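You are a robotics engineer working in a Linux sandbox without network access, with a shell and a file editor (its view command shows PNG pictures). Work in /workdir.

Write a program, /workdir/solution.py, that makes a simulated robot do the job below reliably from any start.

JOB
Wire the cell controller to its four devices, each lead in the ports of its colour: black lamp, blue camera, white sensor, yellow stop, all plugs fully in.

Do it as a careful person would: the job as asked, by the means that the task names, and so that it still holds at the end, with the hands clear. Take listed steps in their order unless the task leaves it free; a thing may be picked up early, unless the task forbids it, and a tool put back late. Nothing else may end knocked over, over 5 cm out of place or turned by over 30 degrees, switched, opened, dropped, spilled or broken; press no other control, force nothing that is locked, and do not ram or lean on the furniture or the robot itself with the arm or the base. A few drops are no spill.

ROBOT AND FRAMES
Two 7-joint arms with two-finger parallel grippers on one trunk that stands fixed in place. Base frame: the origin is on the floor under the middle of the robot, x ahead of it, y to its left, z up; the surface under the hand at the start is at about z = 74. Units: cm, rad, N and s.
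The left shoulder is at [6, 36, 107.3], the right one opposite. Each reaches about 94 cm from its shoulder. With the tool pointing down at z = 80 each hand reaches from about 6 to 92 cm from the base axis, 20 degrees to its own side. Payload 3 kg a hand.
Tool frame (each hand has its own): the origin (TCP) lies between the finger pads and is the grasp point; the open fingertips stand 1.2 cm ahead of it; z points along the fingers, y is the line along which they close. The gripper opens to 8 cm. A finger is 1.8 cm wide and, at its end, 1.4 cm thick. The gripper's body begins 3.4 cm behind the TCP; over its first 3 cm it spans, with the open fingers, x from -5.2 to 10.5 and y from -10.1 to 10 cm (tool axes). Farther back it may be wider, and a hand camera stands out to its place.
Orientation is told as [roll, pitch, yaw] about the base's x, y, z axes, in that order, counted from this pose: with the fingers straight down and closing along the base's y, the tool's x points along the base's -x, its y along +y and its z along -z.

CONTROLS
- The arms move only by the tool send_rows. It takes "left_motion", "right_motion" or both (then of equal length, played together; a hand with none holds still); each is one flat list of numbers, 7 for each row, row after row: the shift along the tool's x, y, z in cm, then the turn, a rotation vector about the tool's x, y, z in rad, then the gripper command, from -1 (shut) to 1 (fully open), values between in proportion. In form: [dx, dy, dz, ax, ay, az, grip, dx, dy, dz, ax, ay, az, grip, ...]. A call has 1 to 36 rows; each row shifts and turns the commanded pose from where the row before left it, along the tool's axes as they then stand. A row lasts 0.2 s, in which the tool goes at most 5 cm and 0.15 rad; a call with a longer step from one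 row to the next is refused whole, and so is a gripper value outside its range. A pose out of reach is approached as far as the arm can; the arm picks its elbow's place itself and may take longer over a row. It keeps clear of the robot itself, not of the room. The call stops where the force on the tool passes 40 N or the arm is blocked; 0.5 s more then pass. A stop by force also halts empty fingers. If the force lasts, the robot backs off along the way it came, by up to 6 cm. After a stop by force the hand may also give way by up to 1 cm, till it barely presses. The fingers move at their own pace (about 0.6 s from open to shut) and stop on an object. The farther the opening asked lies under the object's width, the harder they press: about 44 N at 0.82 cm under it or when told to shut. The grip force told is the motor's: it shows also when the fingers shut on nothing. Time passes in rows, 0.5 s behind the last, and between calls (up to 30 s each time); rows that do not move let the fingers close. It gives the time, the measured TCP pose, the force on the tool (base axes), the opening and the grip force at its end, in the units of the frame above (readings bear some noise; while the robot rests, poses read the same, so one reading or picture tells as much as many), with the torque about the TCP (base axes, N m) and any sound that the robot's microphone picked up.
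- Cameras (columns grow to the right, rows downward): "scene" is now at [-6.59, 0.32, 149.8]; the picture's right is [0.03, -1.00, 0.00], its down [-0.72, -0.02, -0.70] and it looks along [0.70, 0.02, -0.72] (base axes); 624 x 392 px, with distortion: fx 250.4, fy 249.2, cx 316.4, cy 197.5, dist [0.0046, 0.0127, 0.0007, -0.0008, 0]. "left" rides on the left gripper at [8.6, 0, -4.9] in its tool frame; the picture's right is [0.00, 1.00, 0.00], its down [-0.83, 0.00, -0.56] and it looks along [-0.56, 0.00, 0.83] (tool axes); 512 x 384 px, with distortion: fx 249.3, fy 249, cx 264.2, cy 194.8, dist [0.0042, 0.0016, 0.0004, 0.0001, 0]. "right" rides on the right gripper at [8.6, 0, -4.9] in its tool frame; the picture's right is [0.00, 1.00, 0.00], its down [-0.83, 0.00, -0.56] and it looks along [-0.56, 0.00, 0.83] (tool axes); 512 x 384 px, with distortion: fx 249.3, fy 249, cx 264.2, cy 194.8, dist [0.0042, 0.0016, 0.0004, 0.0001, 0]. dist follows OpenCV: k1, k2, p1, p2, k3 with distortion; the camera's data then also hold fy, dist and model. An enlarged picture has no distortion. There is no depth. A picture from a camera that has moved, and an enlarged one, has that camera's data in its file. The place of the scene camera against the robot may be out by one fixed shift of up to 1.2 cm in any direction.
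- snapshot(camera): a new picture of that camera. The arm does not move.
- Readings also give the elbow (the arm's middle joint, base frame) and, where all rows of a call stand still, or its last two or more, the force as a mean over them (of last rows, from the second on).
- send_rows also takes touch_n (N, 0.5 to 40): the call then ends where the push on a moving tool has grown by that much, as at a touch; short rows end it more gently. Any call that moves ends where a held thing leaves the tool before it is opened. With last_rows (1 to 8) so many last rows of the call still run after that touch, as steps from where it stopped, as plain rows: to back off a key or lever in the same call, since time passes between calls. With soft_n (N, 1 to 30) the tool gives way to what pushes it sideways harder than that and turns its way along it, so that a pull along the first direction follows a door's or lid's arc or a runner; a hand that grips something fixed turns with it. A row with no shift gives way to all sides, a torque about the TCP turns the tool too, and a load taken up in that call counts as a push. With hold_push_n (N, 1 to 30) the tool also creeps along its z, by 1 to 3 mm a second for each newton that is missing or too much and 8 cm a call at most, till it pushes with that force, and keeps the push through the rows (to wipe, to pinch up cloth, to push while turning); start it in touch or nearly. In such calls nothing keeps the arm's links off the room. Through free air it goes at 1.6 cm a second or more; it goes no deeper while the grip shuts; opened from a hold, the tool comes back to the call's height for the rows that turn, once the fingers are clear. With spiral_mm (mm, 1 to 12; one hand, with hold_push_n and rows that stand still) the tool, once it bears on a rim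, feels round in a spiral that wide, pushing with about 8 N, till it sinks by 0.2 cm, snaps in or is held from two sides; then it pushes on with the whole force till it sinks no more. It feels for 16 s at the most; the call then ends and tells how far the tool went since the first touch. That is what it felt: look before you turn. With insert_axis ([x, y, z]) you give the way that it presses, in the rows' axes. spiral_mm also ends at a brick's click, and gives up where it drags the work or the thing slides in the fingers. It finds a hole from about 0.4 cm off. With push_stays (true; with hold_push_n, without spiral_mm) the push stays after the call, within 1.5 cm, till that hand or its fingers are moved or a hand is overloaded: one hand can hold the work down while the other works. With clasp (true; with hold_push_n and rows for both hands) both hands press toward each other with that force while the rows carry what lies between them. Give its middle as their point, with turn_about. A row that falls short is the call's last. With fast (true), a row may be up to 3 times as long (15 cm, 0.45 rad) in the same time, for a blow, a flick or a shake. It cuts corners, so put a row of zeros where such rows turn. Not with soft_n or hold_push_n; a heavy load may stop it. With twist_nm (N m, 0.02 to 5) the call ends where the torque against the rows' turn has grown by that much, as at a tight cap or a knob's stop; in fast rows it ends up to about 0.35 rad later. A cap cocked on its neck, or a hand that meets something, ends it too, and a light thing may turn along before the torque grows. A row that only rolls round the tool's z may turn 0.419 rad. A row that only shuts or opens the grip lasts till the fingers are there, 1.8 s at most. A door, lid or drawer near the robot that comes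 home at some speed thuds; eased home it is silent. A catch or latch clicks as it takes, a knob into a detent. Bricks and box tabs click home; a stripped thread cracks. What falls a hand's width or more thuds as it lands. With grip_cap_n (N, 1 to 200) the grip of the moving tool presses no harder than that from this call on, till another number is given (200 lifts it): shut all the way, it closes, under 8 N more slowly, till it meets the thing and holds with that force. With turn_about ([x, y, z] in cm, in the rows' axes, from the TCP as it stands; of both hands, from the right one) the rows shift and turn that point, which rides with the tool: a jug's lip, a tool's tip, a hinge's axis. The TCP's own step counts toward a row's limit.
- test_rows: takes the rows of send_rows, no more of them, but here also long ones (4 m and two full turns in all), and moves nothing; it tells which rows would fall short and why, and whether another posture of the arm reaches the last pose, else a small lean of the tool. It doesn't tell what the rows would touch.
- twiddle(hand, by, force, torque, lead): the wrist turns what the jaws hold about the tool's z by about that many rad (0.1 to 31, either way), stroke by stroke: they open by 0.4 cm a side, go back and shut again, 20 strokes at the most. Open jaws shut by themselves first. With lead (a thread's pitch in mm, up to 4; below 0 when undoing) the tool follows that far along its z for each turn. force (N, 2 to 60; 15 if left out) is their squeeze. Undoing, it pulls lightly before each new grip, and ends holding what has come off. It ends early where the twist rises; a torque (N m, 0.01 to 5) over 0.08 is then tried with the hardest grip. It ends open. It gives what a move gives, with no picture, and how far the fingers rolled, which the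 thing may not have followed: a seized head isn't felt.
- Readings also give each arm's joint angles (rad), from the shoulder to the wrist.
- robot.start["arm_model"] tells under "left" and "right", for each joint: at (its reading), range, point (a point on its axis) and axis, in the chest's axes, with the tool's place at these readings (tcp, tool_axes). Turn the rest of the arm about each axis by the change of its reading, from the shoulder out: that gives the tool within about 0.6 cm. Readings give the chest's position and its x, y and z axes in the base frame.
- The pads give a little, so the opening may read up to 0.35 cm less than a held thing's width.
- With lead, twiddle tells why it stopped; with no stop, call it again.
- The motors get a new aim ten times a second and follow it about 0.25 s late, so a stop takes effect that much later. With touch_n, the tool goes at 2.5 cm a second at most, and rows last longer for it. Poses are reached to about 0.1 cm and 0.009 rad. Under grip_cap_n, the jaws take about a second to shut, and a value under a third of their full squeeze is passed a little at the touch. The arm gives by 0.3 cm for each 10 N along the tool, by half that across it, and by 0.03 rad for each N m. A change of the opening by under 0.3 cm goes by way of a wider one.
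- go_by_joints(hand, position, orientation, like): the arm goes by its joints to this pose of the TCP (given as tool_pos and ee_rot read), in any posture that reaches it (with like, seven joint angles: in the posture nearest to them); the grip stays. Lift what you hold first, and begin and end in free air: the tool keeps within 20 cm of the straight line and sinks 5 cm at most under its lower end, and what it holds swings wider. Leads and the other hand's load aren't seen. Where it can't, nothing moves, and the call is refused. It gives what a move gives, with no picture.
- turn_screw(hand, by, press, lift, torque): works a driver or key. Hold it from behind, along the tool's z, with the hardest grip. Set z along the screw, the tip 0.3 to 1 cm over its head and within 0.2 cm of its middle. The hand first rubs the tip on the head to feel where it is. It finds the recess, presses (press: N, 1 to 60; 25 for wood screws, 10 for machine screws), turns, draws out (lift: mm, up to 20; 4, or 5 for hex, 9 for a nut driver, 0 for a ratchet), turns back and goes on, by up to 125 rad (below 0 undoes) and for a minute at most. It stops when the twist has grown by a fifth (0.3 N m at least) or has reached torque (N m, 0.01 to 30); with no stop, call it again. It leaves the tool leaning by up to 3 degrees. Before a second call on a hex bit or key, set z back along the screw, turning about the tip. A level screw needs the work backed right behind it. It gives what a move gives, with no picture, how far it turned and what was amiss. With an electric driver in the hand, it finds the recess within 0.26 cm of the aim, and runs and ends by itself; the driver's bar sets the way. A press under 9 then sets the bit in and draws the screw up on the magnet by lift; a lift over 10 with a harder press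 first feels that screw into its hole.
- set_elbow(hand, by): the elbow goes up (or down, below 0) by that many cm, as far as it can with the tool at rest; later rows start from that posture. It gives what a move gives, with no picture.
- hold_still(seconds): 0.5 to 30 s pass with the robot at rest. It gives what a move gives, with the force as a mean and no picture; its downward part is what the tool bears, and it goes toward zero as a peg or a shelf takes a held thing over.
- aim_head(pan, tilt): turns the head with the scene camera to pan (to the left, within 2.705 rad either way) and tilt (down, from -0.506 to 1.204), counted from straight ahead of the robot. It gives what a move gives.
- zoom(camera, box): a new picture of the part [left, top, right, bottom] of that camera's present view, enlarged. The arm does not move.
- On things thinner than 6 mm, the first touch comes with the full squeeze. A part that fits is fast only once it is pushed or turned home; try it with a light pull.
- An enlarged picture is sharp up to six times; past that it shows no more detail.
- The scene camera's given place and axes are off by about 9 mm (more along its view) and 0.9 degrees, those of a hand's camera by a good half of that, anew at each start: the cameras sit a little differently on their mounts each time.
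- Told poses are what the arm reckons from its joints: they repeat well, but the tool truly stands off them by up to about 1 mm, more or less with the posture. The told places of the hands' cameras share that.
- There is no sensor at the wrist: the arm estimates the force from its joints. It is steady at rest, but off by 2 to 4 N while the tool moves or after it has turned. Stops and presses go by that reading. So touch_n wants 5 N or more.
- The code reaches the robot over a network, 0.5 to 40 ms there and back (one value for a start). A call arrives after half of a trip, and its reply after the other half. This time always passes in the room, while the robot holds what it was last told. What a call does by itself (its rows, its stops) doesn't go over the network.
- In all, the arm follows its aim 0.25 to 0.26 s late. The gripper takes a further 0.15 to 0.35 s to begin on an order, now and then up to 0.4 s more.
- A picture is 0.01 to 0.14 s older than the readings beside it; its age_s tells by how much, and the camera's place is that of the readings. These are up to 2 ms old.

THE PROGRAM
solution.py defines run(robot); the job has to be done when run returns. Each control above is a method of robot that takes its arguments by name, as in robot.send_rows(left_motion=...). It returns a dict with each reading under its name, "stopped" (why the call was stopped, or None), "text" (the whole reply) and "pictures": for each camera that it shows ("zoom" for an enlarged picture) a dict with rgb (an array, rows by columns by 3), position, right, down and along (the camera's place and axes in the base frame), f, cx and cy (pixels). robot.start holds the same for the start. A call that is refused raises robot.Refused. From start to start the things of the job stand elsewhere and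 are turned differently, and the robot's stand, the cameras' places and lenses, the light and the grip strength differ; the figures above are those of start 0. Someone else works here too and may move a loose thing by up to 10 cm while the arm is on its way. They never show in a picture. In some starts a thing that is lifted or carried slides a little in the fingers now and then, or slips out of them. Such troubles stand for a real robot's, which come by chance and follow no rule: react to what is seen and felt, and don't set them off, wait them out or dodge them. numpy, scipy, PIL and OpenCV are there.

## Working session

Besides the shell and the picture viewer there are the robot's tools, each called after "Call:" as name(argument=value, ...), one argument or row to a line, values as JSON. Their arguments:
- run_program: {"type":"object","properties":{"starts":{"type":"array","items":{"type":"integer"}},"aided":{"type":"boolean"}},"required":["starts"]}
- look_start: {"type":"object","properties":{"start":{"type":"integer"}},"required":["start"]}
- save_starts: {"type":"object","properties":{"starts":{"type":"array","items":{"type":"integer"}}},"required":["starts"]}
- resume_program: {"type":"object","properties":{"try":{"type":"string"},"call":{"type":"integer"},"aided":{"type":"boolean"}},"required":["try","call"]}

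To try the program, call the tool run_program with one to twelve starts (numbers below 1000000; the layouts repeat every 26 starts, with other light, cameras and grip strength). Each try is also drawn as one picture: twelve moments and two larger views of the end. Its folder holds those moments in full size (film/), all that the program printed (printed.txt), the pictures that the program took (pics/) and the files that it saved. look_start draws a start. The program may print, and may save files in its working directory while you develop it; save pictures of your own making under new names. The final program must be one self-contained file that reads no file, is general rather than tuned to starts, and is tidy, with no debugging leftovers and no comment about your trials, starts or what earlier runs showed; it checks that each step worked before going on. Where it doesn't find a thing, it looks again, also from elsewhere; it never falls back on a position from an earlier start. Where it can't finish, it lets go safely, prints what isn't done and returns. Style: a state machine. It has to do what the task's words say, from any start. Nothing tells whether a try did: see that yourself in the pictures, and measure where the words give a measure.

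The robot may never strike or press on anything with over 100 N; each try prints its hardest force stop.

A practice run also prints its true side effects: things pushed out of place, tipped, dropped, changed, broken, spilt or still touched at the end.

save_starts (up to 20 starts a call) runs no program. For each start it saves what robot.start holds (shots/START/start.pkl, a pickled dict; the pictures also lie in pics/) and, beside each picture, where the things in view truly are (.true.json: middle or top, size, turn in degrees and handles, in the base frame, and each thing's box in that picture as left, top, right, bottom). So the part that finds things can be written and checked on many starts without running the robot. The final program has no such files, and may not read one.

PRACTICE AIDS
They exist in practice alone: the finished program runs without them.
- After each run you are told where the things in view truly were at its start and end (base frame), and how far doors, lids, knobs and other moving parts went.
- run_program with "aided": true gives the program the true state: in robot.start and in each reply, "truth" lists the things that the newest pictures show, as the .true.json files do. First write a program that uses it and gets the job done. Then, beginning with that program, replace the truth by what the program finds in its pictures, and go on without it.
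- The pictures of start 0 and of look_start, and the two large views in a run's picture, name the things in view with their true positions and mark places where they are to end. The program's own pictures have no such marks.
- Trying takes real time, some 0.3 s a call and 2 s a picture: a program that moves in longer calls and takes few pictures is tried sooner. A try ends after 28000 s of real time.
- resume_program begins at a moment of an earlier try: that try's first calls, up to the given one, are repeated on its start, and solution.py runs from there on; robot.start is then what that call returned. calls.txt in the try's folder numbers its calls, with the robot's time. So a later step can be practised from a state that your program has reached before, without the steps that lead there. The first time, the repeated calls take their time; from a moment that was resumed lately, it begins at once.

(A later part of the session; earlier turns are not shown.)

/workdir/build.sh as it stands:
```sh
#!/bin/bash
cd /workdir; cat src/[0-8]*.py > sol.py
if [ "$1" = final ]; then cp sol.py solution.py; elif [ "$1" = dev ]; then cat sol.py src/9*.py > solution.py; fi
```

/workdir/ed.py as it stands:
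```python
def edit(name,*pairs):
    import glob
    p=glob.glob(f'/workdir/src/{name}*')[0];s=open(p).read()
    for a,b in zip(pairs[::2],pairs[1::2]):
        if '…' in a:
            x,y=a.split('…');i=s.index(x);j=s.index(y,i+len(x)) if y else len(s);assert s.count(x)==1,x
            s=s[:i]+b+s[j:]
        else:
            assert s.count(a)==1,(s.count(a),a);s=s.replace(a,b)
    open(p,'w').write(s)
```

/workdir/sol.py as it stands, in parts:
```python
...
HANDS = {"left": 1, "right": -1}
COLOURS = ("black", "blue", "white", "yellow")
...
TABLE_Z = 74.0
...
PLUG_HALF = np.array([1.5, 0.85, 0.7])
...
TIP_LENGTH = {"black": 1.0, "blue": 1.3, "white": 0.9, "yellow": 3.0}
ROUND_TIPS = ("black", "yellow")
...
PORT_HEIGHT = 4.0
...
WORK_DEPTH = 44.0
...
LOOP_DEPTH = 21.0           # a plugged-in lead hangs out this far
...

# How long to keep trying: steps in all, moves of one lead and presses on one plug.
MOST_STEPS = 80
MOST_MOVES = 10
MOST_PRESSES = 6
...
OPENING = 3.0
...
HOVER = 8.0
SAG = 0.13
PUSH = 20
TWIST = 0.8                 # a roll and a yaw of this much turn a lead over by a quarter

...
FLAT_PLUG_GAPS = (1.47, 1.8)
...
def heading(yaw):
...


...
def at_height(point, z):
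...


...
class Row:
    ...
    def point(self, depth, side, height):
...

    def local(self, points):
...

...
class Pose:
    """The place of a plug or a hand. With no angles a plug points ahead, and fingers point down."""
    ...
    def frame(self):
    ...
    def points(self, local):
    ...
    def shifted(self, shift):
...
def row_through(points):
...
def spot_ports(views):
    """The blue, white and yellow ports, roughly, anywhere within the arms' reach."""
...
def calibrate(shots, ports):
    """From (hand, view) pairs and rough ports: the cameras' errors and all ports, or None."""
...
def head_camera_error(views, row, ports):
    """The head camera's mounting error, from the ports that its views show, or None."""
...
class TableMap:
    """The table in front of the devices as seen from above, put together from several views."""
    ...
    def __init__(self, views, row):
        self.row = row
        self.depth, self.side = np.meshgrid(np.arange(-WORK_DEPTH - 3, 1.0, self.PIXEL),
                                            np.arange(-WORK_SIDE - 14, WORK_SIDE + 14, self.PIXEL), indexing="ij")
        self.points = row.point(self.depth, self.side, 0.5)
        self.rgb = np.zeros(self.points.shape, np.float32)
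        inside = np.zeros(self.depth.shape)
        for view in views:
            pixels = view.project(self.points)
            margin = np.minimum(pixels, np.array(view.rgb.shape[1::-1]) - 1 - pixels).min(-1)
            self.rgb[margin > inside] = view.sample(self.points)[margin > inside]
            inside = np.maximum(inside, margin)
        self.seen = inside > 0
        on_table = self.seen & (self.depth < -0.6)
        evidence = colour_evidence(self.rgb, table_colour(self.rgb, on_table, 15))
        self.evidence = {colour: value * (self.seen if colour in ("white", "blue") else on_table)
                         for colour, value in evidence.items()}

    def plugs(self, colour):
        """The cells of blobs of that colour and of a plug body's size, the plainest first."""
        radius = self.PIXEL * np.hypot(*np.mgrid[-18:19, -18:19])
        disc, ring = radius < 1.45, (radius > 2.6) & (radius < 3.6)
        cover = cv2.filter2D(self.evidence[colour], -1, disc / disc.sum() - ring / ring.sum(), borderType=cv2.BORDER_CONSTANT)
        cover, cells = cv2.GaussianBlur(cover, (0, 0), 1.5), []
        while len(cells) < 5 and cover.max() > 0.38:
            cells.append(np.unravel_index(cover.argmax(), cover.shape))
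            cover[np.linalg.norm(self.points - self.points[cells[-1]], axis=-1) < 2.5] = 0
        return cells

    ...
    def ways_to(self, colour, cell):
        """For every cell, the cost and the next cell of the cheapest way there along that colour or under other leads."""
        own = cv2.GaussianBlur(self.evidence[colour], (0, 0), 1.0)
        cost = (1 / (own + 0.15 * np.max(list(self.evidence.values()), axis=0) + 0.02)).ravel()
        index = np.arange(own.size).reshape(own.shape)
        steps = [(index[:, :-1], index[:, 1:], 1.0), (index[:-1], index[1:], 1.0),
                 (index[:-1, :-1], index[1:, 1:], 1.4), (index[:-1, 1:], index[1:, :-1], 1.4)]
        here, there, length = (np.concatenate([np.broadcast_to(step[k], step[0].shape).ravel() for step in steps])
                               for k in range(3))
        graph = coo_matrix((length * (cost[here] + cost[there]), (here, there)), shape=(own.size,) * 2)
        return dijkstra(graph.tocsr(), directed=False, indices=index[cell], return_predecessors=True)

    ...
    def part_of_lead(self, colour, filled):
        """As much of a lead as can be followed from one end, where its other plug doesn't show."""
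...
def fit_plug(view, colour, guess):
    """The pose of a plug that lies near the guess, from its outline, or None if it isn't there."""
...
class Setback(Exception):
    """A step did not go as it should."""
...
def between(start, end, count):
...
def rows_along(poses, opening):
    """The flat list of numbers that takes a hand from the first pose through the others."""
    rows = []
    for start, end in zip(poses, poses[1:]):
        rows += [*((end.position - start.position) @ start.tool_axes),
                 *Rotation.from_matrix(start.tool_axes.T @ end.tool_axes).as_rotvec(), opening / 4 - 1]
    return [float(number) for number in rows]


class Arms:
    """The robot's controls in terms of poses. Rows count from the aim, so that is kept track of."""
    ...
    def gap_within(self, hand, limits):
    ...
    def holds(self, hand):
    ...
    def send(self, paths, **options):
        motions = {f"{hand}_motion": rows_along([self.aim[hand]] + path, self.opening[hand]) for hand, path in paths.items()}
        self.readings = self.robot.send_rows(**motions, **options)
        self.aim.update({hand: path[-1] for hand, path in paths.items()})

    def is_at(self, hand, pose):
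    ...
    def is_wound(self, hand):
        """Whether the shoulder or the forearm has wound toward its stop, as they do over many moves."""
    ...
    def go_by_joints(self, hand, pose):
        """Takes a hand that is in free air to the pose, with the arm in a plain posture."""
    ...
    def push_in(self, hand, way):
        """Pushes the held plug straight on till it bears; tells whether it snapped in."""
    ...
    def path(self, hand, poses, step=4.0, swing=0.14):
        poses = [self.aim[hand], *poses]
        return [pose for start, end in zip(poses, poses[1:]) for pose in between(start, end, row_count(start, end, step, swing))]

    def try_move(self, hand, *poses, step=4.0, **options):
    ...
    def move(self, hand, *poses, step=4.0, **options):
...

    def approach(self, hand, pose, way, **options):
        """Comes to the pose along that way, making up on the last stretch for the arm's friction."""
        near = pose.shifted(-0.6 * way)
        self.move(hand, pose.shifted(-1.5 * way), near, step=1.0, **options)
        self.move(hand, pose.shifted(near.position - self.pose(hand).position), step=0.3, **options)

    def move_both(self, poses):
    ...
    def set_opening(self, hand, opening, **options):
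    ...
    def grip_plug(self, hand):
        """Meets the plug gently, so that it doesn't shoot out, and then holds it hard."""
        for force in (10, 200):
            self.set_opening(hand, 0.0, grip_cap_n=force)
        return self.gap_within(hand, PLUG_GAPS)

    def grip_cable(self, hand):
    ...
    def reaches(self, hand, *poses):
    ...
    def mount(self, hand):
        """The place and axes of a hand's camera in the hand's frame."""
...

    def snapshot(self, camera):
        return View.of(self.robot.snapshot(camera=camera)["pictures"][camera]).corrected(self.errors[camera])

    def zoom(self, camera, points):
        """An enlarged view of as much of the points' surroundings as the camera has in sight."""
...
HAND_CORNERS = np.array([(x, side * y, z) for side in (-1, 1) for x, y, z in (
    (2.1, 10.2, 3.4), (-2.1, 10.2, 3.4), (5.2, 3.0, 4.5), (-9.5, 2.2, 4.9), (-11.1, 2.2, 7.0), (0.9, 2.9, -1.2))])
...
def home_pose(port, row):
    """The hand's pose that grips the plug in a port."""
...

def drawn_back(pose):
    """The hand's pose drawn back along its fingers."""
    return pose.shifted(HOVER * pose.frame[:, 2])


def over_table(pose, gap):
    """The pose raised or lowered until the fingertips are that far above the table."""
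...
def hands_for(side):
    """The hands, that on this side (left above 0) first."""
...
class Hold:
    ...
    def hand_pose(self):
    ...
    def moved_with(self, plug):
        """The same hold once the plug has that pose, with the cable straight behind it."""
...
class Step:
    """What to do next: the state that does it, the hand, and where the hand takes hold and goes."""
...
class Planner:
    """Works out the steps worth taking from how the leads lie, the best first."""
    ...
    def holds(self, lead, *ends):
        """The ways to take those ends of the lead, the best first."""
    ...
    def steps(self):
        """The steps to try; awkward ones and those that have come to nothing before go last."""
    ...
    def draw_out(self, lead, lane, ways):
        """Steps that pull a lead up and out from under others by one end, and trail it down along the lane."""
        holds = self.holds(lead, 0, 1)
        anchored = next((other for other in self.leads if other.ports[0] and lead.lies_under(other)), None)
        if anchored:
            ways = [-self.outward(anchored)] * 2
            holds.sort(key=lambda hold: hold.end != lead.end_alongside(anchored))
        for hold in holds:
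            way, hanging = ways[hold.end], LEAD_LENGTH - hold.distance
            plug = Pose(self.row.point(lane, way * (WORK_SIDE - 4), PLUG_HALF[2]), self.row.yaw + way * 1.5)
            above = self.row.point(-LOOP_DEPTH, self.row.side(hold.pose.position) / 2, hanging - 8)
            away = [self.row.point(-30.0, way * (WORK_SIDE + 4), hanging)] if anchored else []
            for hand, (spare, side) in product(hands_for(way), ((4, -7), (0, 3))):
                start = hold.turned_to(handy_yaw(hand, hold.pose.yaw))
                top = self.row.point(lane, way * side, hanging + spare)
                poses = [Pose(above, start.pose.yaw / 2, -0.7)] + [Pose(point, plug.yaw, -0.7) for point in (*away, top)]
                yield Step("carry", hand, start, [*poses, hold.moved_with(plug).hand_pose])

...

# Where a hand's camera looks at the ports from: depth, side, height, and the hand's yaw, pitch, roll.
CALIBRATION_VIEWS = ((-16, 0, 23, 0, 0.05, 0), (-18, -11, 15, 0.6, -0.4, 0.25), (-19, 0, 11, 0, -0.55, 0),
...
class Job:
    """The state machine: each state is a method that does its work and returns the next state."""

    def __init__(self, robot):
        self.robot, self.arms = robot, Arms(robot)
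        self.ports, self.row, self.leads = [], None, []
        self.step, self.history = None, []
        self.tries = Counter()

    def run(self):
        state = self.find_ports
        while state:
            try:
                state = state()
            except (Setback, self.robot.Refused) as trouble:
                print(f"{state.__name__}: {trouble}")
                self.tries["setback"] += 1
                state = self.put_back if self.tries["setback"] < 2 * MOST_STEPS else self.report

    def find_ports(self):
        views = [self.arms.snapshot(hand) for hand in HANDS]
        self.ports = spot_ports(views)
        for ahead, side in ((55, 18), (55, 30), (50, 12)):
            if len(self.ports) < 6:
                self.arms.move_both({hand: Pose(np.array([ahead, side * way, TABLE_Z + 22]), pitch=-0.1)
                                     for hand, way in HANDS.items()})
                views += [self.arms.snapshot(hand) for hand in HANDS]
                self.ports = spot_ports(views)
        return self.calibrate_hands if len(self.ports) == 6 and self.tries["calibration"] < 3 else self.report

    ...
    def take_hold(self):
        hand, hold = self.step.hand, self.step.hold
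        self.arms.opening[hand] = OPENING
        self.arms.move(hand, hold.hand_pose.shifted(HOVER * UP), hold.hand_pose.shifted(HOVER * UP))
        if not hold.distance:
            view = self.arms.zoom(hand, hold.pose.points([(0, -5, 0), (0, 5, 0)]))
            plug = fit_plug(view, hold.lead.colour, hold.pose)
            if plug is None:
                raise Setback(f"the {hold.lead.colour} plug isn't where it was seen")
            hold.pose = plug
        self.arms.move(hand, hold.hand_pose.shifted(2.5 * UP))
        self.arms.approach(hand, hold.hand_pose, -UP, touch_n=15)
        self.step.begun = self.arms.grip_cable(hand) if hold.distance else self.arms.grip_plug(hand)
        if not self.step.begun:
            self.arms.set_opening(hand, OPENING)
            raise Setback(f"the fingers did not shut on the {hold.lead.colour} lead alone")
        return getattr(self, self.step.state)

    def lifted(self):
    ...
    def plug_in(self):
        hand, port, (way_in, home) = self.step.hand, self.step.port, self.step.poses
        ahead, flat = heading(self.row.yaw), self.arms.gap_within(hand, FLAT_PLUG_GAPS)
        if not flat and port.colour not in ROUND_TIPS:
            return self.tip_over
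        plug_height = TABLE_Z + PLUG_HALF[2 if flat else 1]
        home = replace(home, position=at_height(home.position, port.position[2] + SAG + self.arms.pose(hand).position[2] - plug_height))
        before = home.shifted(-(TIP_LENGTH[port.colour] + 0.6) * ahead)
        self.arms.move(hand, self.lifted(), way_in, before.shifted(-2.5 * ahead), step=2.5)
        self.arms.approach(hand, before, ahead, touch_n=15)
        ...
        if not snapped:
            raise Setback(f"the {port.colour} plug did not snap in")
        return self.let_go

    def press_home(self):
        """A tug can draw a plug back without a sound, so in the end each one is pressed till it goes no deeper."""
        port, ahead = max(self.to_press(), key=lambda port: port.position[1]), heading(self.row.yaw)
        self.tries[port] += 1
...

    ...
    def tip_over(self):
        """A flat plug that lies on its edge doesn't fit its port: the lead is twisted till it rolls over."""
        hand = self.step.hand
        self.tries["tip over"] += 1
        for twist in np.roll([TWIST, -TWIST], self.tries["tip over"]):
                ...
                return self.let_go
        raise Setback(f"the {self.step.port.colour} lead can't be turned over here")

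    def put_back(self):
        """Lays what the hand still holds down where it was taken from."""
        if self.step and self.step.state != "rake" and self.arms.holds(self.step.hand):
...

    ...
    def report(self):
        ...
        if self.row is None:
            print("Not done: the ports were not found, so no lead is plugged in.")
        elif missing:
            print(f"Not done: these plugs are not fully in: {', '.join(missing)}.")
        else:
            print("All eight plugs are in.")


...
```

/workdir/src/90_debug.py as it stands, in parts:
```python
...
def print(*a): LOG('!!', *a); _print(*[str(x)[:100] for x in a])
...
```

```bash
cd /workdir && cat > src/70_job.py <<'E'


# ---------------------------------------------------------------- the job

PARKED = {hand: Pose(np.array([50.0, 44.0 * side, 104.0]), pitch=-0.2) for hand, side in HANDS.items()}

# Where the hands go, ahead and to either side, if the ports don't show from where they start.
SEARCH_PLACES = ((55, 18), (55, 30), (50, 12))

# Where a hand's camera looks at the ports from: depth, side, height, and the hand's yaw, pitch, roll.
CALIBRATION_VIEWS = ((-16, 0, 23, 0, 0.05, 0), (-18, -11, 15, 0.6, -0.4, 0.25), (-19, 0, 11, 0, -0.55, 0),
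                     (-18, 11, 15, -0.6, -0.4, -0.25), (-28, 0, 17, 0, -0.45, 0))


class Job:
    """The state machine: each state is a method that does its work and returns the next state.

    find_ports -> calibrate_hands -> calibrate_head -> survey -> choose_step
    choose_step -> rake -> survey
    choose_step -> take_hold -> carry, or plug_in (-> tip_over) -> let_go -> survey
    choose_step -> press_home, for each plug -> survey
    choose_step -> report
    a setback in any state -> put_back -> let_go
    """

    def __init__(self, robot):
        self.robot, self.arms = robot, Arms(robot)
        self.ports, self.row, self.leads = [], None, []
        self.step, self.history = None, []
        self.tries = Counter()

    def run(self):
        state = self.find_ports
        while state:
            try:
                state = state()
            except (Setback, self.robot.Refused) as trouble:
                print(f"{state.__name__}: {trouble}")
                self.tries["setback"] += 1
                state = self.put_back if self.tries["setback"] < 2 * MOST_STEPS else self.report

    # States that look and decide.

    def find_ports(self):
        views = [self.arms.snapshot(hand) for hand in HANDS]
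        self.ports = spot_ports(views)
        for ahead, side in SEARCH_PLACES:
            if len(self.ports) < BRIGHT_PORTS:
                self.arms.move_both({hand: Pose(np.array([ahead, side * way, TABLE_Z + 22]), pitch=-0.1)
                                     for hand, way in HANDS.items()})
                views += [self.arms.snapshot(hand) for hand in HANDS]
                self.ports = spot_ports(views)
        found = len(self.ports) == BRIGHT_PORTS
        return self.calibrate_hands if found and self.tries["calibration"] < MOST_CALIBRATIONS else self.report

    def calibrate_hands(self):
        self.tries["calibration"] += 1
        row = row_through([port.position for port in self.ports if port.colour in ("blue", "white")])
        spread, shots = 13 + 3 * self.tries["calibration"], []
        for depth, side, height, *angles in CALIBRATION_VIEWS:
            self.arms.move_cameras({hand: Pose(row.point(depth, side + spread * way, height), *angles)
                                    for hand, way in HANDS.items()})
            shots += [(hand, self.arms.snapshot(hand)) for hand in HANDS]
        result = calibrate(shots, self.ports)
        self.park()
        if result is None:
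            return self.find_ports
        errors, self.ports = result
        self.arms.errors.update(errors)
        self.row = row_through([port.position for port in self.ports])
        return self.calibrate_head

    def calibrate_head(self):
        halves = [self.row.point(0.0, way * np.array([-6, WORK_SIDE + 1]), PORT_HEIGHT) for way in HANDS.values()]
        error = head_camera_error([self.arms.zoom("scene", half) for half in halves], self.row, self.ports)
        if error is not None:
            self.arms.errors["scene"] = error
        return self.survey

    def survey(self):
        """Finds the leads, with the hands' cameras if the head's isn't calibrated or doesn't show them all."""
        found = dict.fromkeys(COLOURS)
        for look in (self.head_views, self.hand_views) if self.arms.errors["scene"].any() else (self.hand_views,):
            table = TableMap(look(), self.row)
            for colour in COLOURS:
                found[colour] = found[colour] or table.lead(colour, list(filter(table.cable_at, self.filled(colour))))
            if all(found.values()):
                break
        for colour in COLOURS:
            if not found[colour] and len(self.filled(colour)) < 2:
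                found[colour] = table.part_of_lead(colour, self.filled(colour))
        self.leads = [lead for lead in found.values() if lead]
        for lead, port in product(self.leads, self.ports):
            if port.colour == lead.colour:
                port.filled = port in lead.ports
        return self.choose_step

    def choose_step(self):
        planner = Planner(self.row, self.ports, self.leads, self.history)
        self.step = next(filter(self.in_reach, planner.steps()), None) if len(self.history) < MOST_STEPS else None
        if self.step is None:
            return self.press_home if self.to_press() else self.report
        self.history.append(self.step)
        for port in self.ports:
            port.pressed = False
        return self.rake if self.step.state == "rake" else self.take_hold

    def report(self):
        missing = [port.colour for port in self.ports if not (port.filled and port.pressed)]
        if self.row is None:
            print("Not done: the ports were not found, so no lead is plugged in.")
        elif missing:
            print(f"Not done: these plugs are not fully in: {', '.join(missing)}.")
        else:
            print("All eight plugs are in.")

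    # States that handle a lead.

    def rake(self):
        hand, start, (finish,) = self.step.hand, self.step.hold.pose, self.step.poses
        ahead = heading(self.row.yaw)
        self.arms.opening[hand] = 0.1
        self.arms.move(hand, start.shifted(HOVER * UP - 3 * ahead), start.shifted(2.5 * UP - ahead))
        self.arms.approach(hand, start, -UP)
        self.arms.move(hand, finish, finish.shifted(HOVER * UP + ahead), step=1.5)
        self.arms.opening[hand] = OPENING
        return self.survey

    def take_hold(self):
        hand, hold = self.step.hand, self.step.hold
        above = hold.hand_pose.shifted(HOVER * UP)
        self.arms.opening[hand] = OPENING
        self.arms.move(hand, above, above)
        if not hold.distance:
            view = self.arms.zoom(hand, hold.pose.points([(0, -5, 0), (0, 5, 0)]))
            plug = fit_plug(view, hold.lead.colour, hold.pose)
            if plug is None:
                raise Setback(f"the {hold.lead.colour} plug isn't where it was seen")
            hold.pose = plug
        self.arms.move(hand, hold.hand_pose.shifted(2.5 * UP))
        self.arms.approach(hand, hold.hand_pose, -UP)
        self.step.begun = self.arms.grip_cable(hand) if hold.distance else self.arms.grip_plug(hand)
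        if not self.step.begun:
            self.arms.set_opening(hand, OPENING)
            raise Setback(f"the fingers did not shut on the {hold.lead.colour} lead alone")
        return self.plug_in if self.step.state == "plug_in" else self.carry

    def carry(self):
        *way, goal = self.step.poses
        with suppress(FellShort):
            self.arms.move(self.step.hand, lifted(self.arms.aim[self.step.hand]), *way, step=2.0)
        self.set_down(goal)
        return self.let_go

    def plug_in(self):
        hand, port, (way_in, home) = self.step.hand, self.step.port, self.step.poses
        ahead, flat = heading(self.row.yaw), self.arms.gap_within(hand, FLAT_PLUG_GAPS)
        if not flat and port.colour not in ROUND_TIPS:
            return self.tip_over
        over_plug = self.arms.pose(hand).position[2] - TABLE_Z - PLUG_HALF[2 if flat else 1]
        home = replace(home, position=at_height(home.position, port.position[2] + over_plug + SAG))
        before = home.shifted(-(TIP_LENGTH[port.colour] + 0.6) * ahead)
        self.arms.move(hand, lifted(self.arms.aim[hand]), way_in, before.shifted(-2.5 * ahead), step=2.5)
        self.arms.approach(hand, before, ahead)
        pushes = (self.arms.feel_in, self.arms.push_in) * 2
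        snapped = any(self.arms.holds(hand) and push(hand, ahead) for push in pushes)
        port.filled = snapped or not self.arms.holds(hand)      # a lost plug may have stayed in: the survey will tell
        if not snapped:
            raise Setback(f"the {port.colour} plug did not snap in")
        return self.let_go

    def tip_over(self):
        """A flat plug that lies on its edge doesn't fit its port: the lead is twisted till it rolls over."""
        hand, start = self.step.hand, self.arms.aim[self.step.hand]
        self.tries["tip over"] += 1
        for twist in np.roll([TWIST, -TWIST], self.tries["tip over"]):
            low = replace(self.clear_of_devices(start, LOOP_DEPTH), roll=twist)
            low = low.shifted((TABLE_Z + 1 - low.points(HAND_CORNERS)[:, 2].min()) * UP)
            high = replace(low.shifted(16 * UP - 10 * heading(low.yaw)), yaw=low.yaw + twist)
            poses = (lifted(start), replace(high, yaw=low.yaw, roll=0.0), high, low.shifted(4 * UP))
            if self.arms.reaches(hand, *poses, low):
                self.arms.move(hand, *poses, step=2.0)
                self.arms.try_move(hand, low, step=1.0, touch_n=10)
                return self.let_go
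        raise Setback(f"the {self.step.port.colour} lead can't be turned over here")

    def press_home(self):
        """A tug can draw a plug back without a sound, so in the end each one is pressed till it goes no deeper."""
        port, ahead = max(self.to_press(), key=lambda port: port.position[1]), heading(self.row.yaw)
        self.tries[port] += 1
        hand, idle = hands_for(self.row.side(port.position))
        self.park(idle)
        pose = home_pose(port, self.row).shifted(SAG * UP - 0.3 * ahead)
        self.arms.opening[hand] = OPENING
        self.arms.move(hand, drawn_back(pose))
        self.arms.approach(hand, pose, -pose.frame[:, 2])
        port.filled = self.arms.grip_plug(hand)
        if port.filled:
            self.arms.push_in(hand, ahead)
            port.pressed = self.arms.holds(hand) and (self.arms.pose(hand).position - pose.position) @ ahead < 0.5
        self.arms.set_opening(hand, OPENING)
        self.arms.move(hand, drawn_back(self.arms.aim[hand]), step=2.0)
        return self.press_home if port.filled and self.to_press() else self.survey

    def put_back(self):
        """Lays what the hand still holds down where it was taken from."""
        if self.step and self.step.begun and self.arms.holds(self.step.hand):
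            hand, place = self.step.hand, self.step.hold.hand_pose
            clear = self.clear_of_devices(self.arms.aim[hand], 8)
            raised = max(clear, over_table(clear, HOVER), key=lambda pose: pose.position[2])
            with suppress(Setback, self.robot.Refused):
                try:
                    self.arms.move(hand, clear, raised, lifted(place), step=1.5)
                except FellShort:
                    self.arms.go_by_joints(hand, lifted(place))
                self.set_down(place)
        return self.let_go

    def let_go(self):
        for hand in HANDS:
            pose = self.arms.aim[hand]
            if pose.position[2] < TABLE_Z + 2 * HOVER or self.arms.opening[hand] < OPENING:
                self.arms.set_opening(hand, OPENING)
                with suppress(FellShort):
                    self.arms.move(hand, drawn_back(pose), step=2.0)
        return self.survey if self.row else self.find_ports

    # What the states share.

    def filled(self, colour):
        return [port for port in self.ports if port.filled and port.colour == colour]

    def to_press(self):
        return [port for port in self.ports if port.filled and not port.pressed and self.tries[port] < MOST_PRESSES]

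    def in_reach(self, step):
        above = step.hold.hand_pose.shifted(HOVER * UP)
        return self.arms.reaches(step.hand, above, step.hold.hand_pose, above, *step.poses)

    def clear_of_devices(self, pose, gap):
        return pose.shifted(-max(self.row.local(pose.position)[0] + gap, 0) * heading(self.row.yaw))

    def set_down(self, pose):
        self.arms.move(self.step.hand, lifted(pose), pose.shifted(1.5 * UP), step=2.5)
        self.arms.try_move(self.step.hand, pose.shifted(0.45 * UP), step=0.4, touch_n=10)

    def park(self, *hands):
        away = {hand: PARKED[hand] for hand in hands or HANDS if not self.arms.is_at(hand, PARKED[hand])}
        if away:
            with suppress(FellShort):
                self.arms.move_both(away)
        for hand, pose in away.items():
            if self.arms.is_wound(hand) or not self.arms.is_at(hand, pose):
                self.arms.go_by_joints(hand, pose)

    def head_views(self):
        self.park()
        depths, sides = np.meshgrid((-MAP_DEPTH + 2, 2), (-2, WORK_SIDE + 3))
        return [self.arms.zoom("scene", self.row.point(depths, way * sides, 0.0)) for way in HANDS.values()]

    def hand_views(self):
        views = []
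        self.park()
        for depth in (-15, -36):
            self.arms.move_cameras({hand: Pose(self.row.point(depth - 9, 25 * way, 42), pitch=0.1)
                                    for hand, way in HANDS.items()})
            views += [self.arms.zoom(hand, self.row.point(depth, way * np.array([-2, MAP_SIDE]), 0.0))
                      for hand, way in HANDS.items()]
        self.park()
        return views


def run(robot):
    Job(robot).run()
E
python3 - <<'E'
from ed import edit
edit('00','''# The part of the table…LOOP_DEPTH =''','''# The table: depths count from the devices' front, sides from their middle.
MAP_DEPTH = 49.0            # the part that is searched for leads
MAP_SIDE = 55.0
WORK_SIDE = 41.0            # the part on which leads are laid down
LINE_STEP = 0.5             # between the points of a lead's line
''',"# How long to keep trying: steps in all, moves of one lead and presses on one plug.\n","# How long to keep trying: calibrations, steps in all, moves of one lead and presses on one plug.\nMOST_CALIBRATIONS = 3\n",
'''UP = np''','''BRIGHT_PORTS = 6            # all but the black ones
UP = np''',
'''their loops will hang…"""
from''','''their loops will hang, plugs them in, one plug at a time, and at last presses
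every plug home. The table is surveyed anew after every step, so a lead that has
slipped or was moved is taken up again where it lies. Units: cm, rad, N.
''',"SAG = 0.13\n","SAG = 0.13                  # the hand is aimed this much higher at a port\n","PUSH = 20\n","PUSH = 20                   # the force that seats a plug\n")
edit('30','''np.arange(-WORK_DEPTH - 3, 1.0''','np.arange(-MAP_DEPTH, 1.0',"np.arange(-WORK_SIDE - 14, WORK_SIDE + 14,","np.arange(-MAP_SIDE, MAP_SIDE,",
'''        cover = cv2.filter2D(self.evidence[colour], -1, disc / disc.sum() - ring / ring.sum(), borderType''','''        blob = disc / disc.sum() - ring / ring.sum()
        cover = cv2.filter2D(self.evidence[colour], -1, blob, borderType''',
"For every cell, the cost and the next cell of the cheapest way there along that colour or under other leads.","For every cell, the cost and next cell of the best way there, along that colour or under other leads.")
edit('20','''        ring = self.strip[i…        red''','''        beside = np.round(np.array([-1.2, -1.1, 1.1, 1.2]) / self.pixel).astype(int)
        ring = self.strip[i + self.pad[1], j + self.pad[0] + beside]
''','''            return float(np.clip((line…        side, height = self.corner''','''            before, peak, after = line[k - 1:k + 2]
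            return float(np.clip((after - before) / (4 * peak - 2 * before - 2 * after + 1e-9), -1, 1))

''','''        if sum(other.colour == port.colour for…            chosen.append''','''        alike = [other.colour == port.colour for _, other in chosen]
        gaps = [abs(other.position[1] - port.position[1]) for _, other in chosen]
        if sum(alike) < 2 and all(gap > (6 if same else 2.5) for gap, same in zip(gaps, alike)):
''')
edit('50','''        motions = {f"{hand}_motion": rows_along([self.aim[hand]] + path, self.opening[hand]) for''','''        motions = {f"{hand}_motion": rows_along([self.aim[hand]] + path, self.opening[hand])
                   for''','''zip(poses, poses[1:]) for pose in between(''','''zip(poses, poses[1:])
                for pose in between(''',
"    def approach(self, hand, pose, way, **options):","    def approach(self, hand, pose, way):","near, step=1.0, **options)","near, step=1.0, touch_n=15)","step=0.3, **options)","step=0.3, touch_n=15)",
'''    def snapshot(self''','''    def move_cameras(self, poses):
        """Takes the hands' cameras to the places of these poses, with the hands at their angles."""
        self.move_both({hand: replace(pose, position=pose.points(-self.mount(hand)[0]))
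                        for hand, pose in poses.items()})

    def snapshot(self''',
"Meets the plug gently, so that it doesn't shoot out, and then holds it hard.","Meets the plug gently and then holds it hard; tells whether a plug is between the fingers.")
edit('60','''                poses = [Pose(above, start.pose.yaw / 2, -0.7)] + [Pose(point, plug.yaw, -0.7) for point in (*away, top)]
                yield Step("carry", hand, start, [*poses, hold.moved_with(plug).hand_pose])''','''                yield Step("carry", hand, start, [Pose(above, start.pose.yaw / 2, -0.7),
                                                  *(Pose(point, plug.yaw, -0.7) for point in (*away, top)),
                                                  hold.moved_with(plug).hand_pose])''',
'def drawn_back(','''def lifted(pose):
    """The hand's pose raised, and a little toward the cable to give it slack."""
    return pose.shifted(HOVER * UP - 2 * heading(pose.yaw))


def drawn_back(''')
import glob,re
for f in sorted(glob.glob('src/[0-8]*.py')):
    s=open(f).read().strip('\n')+'\n'
    open(f,'w').write(s if '00_' in f else '\n\n'+s)
E
./build.sh dev; awk 'length>120 {print FILENAME": "FNR": "$0}' src/[0-8]*.py; grep -n WORK_DEPTH sol.py; python3 -c "import solution"; python3 t4.py 'runs/024_start7[25]/*_map.pkl'
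```

```text
runs/024_start72/072_map.pkl ['white'] []
runs/024_start72/079_map.pkl ['white'] []
runs/024_start72/088_map.pkl ['white'] []
runs/024_start72/095_map.pkl ['white'] []
runs/024_start72/104_map.pkl ['white'] []
runs/024_start72/112_map.pkl ['white'] []
runs/024_start72/130_map.pkl [('white', array([0.2, 0.1]), np.float64(-3.09)), ('white', array([ 0.3, -0.1]), np.float64(3.12))] []
runs/024_start72/147_map.pkl [('white', array([0.2, 0.2]), np.float64(-3.1)), ('white', array([ 0.3, -0.1]), np.float64(3.13))] []
runs/024_start72/163_map.pkl [('white', array([ 0.2, -0. ]), np.float64(3.09)), ('white', array([0.3, 0.2]), np.float64(3.12))] []
runs/024_start72/171_map.pkl [('white', array([ 0.2, -0. ]), np.float64(3.09)), ('white', array([0.3, 0.2]), np.float64(3.12))] []
runs/024_start72/180_map.pkl [('white', array([ 0.2, -0. ]), np.float64(3.09)), ('white', array([ 0.3, -0. ]), np.float64(3.12))] []
runs/024_start72/197_map.pkl [('white', array([ 0.2, -0. ]), np.float64(3.09)), ('white', array([0.3, 0.2]), np.float64(3.12))] []
runs/024_start72/215_map.pkl [('white', array([ 0.2, -0. ]), np.float64(3.09)), ('white', array([ 0.3, -0. ]), np.float64(3.12))] []
runs/024_start72/233_map.pkl [('white', array([0.1, 0.2]), np.float64(-3.12))] []
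runs/024_start75/130_map.pkl [('black', array([0.4, 0.3]), np.float64(1.33)), ('black', array([0.4, 0.1]), np.float64(-1.39))] []
runs/024_start75/147_map.pkl [('black', array([0.4, 0.3]), np.float64(1.28)), ('black', array([0.3, 0. ]), np.float64(-1.4))] []
runs/024_start75/164_map.pkl [('black', array([0.4, 0.3]), np.float64(1.29)), ('black', array([0.3, 0. ]), np.float64(-1.4))] []
runs/024_start75/178_map.pkl [('black', array([0.4, 0.3]), np.float64(1.28)), ('black', array([0.3, 0. ]), np.float64(-1.4))] []
runs/024_start75/195_map.pkl [('black', array([0.4, 0.3]), np.float64(1.28)), ('black', array([0.3, 0. ]), np.float64(-1.4))] []
runs/024_start75/213_map.pkl [('black', array([0.4, 0.3]), np.float64(1.28)), ('black', array([0.3, 0. ]), np.float64(-1.36))] []
runs/024_start75/231_map.pkl [('black', array([0.5, 0.2]), np.float64(-1.52))] []
41 maps
```

```bash
cd /workdir && cat build.sh && wc -l src/*.py
```

```text
#!/bin/bash
cd /workdir; cat src/[0-8]*.py > sol.py
if [ "$1" = final ]; then cp sol.py solution.py; elif [ "$1" = dev ]; then cat sol.py src/9*.py > solution.py; fi
   75 src/00_head.py
  123 src/10_geometry.py
  201 src/20_ports.py
  181 src/30_survey.py
   46 src/40_plugs.py
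  186 src/50_arms.py
  308 src/60_plan.py
  274 src/70_job.py
  109 src/90_debug.py
 1503 total
```

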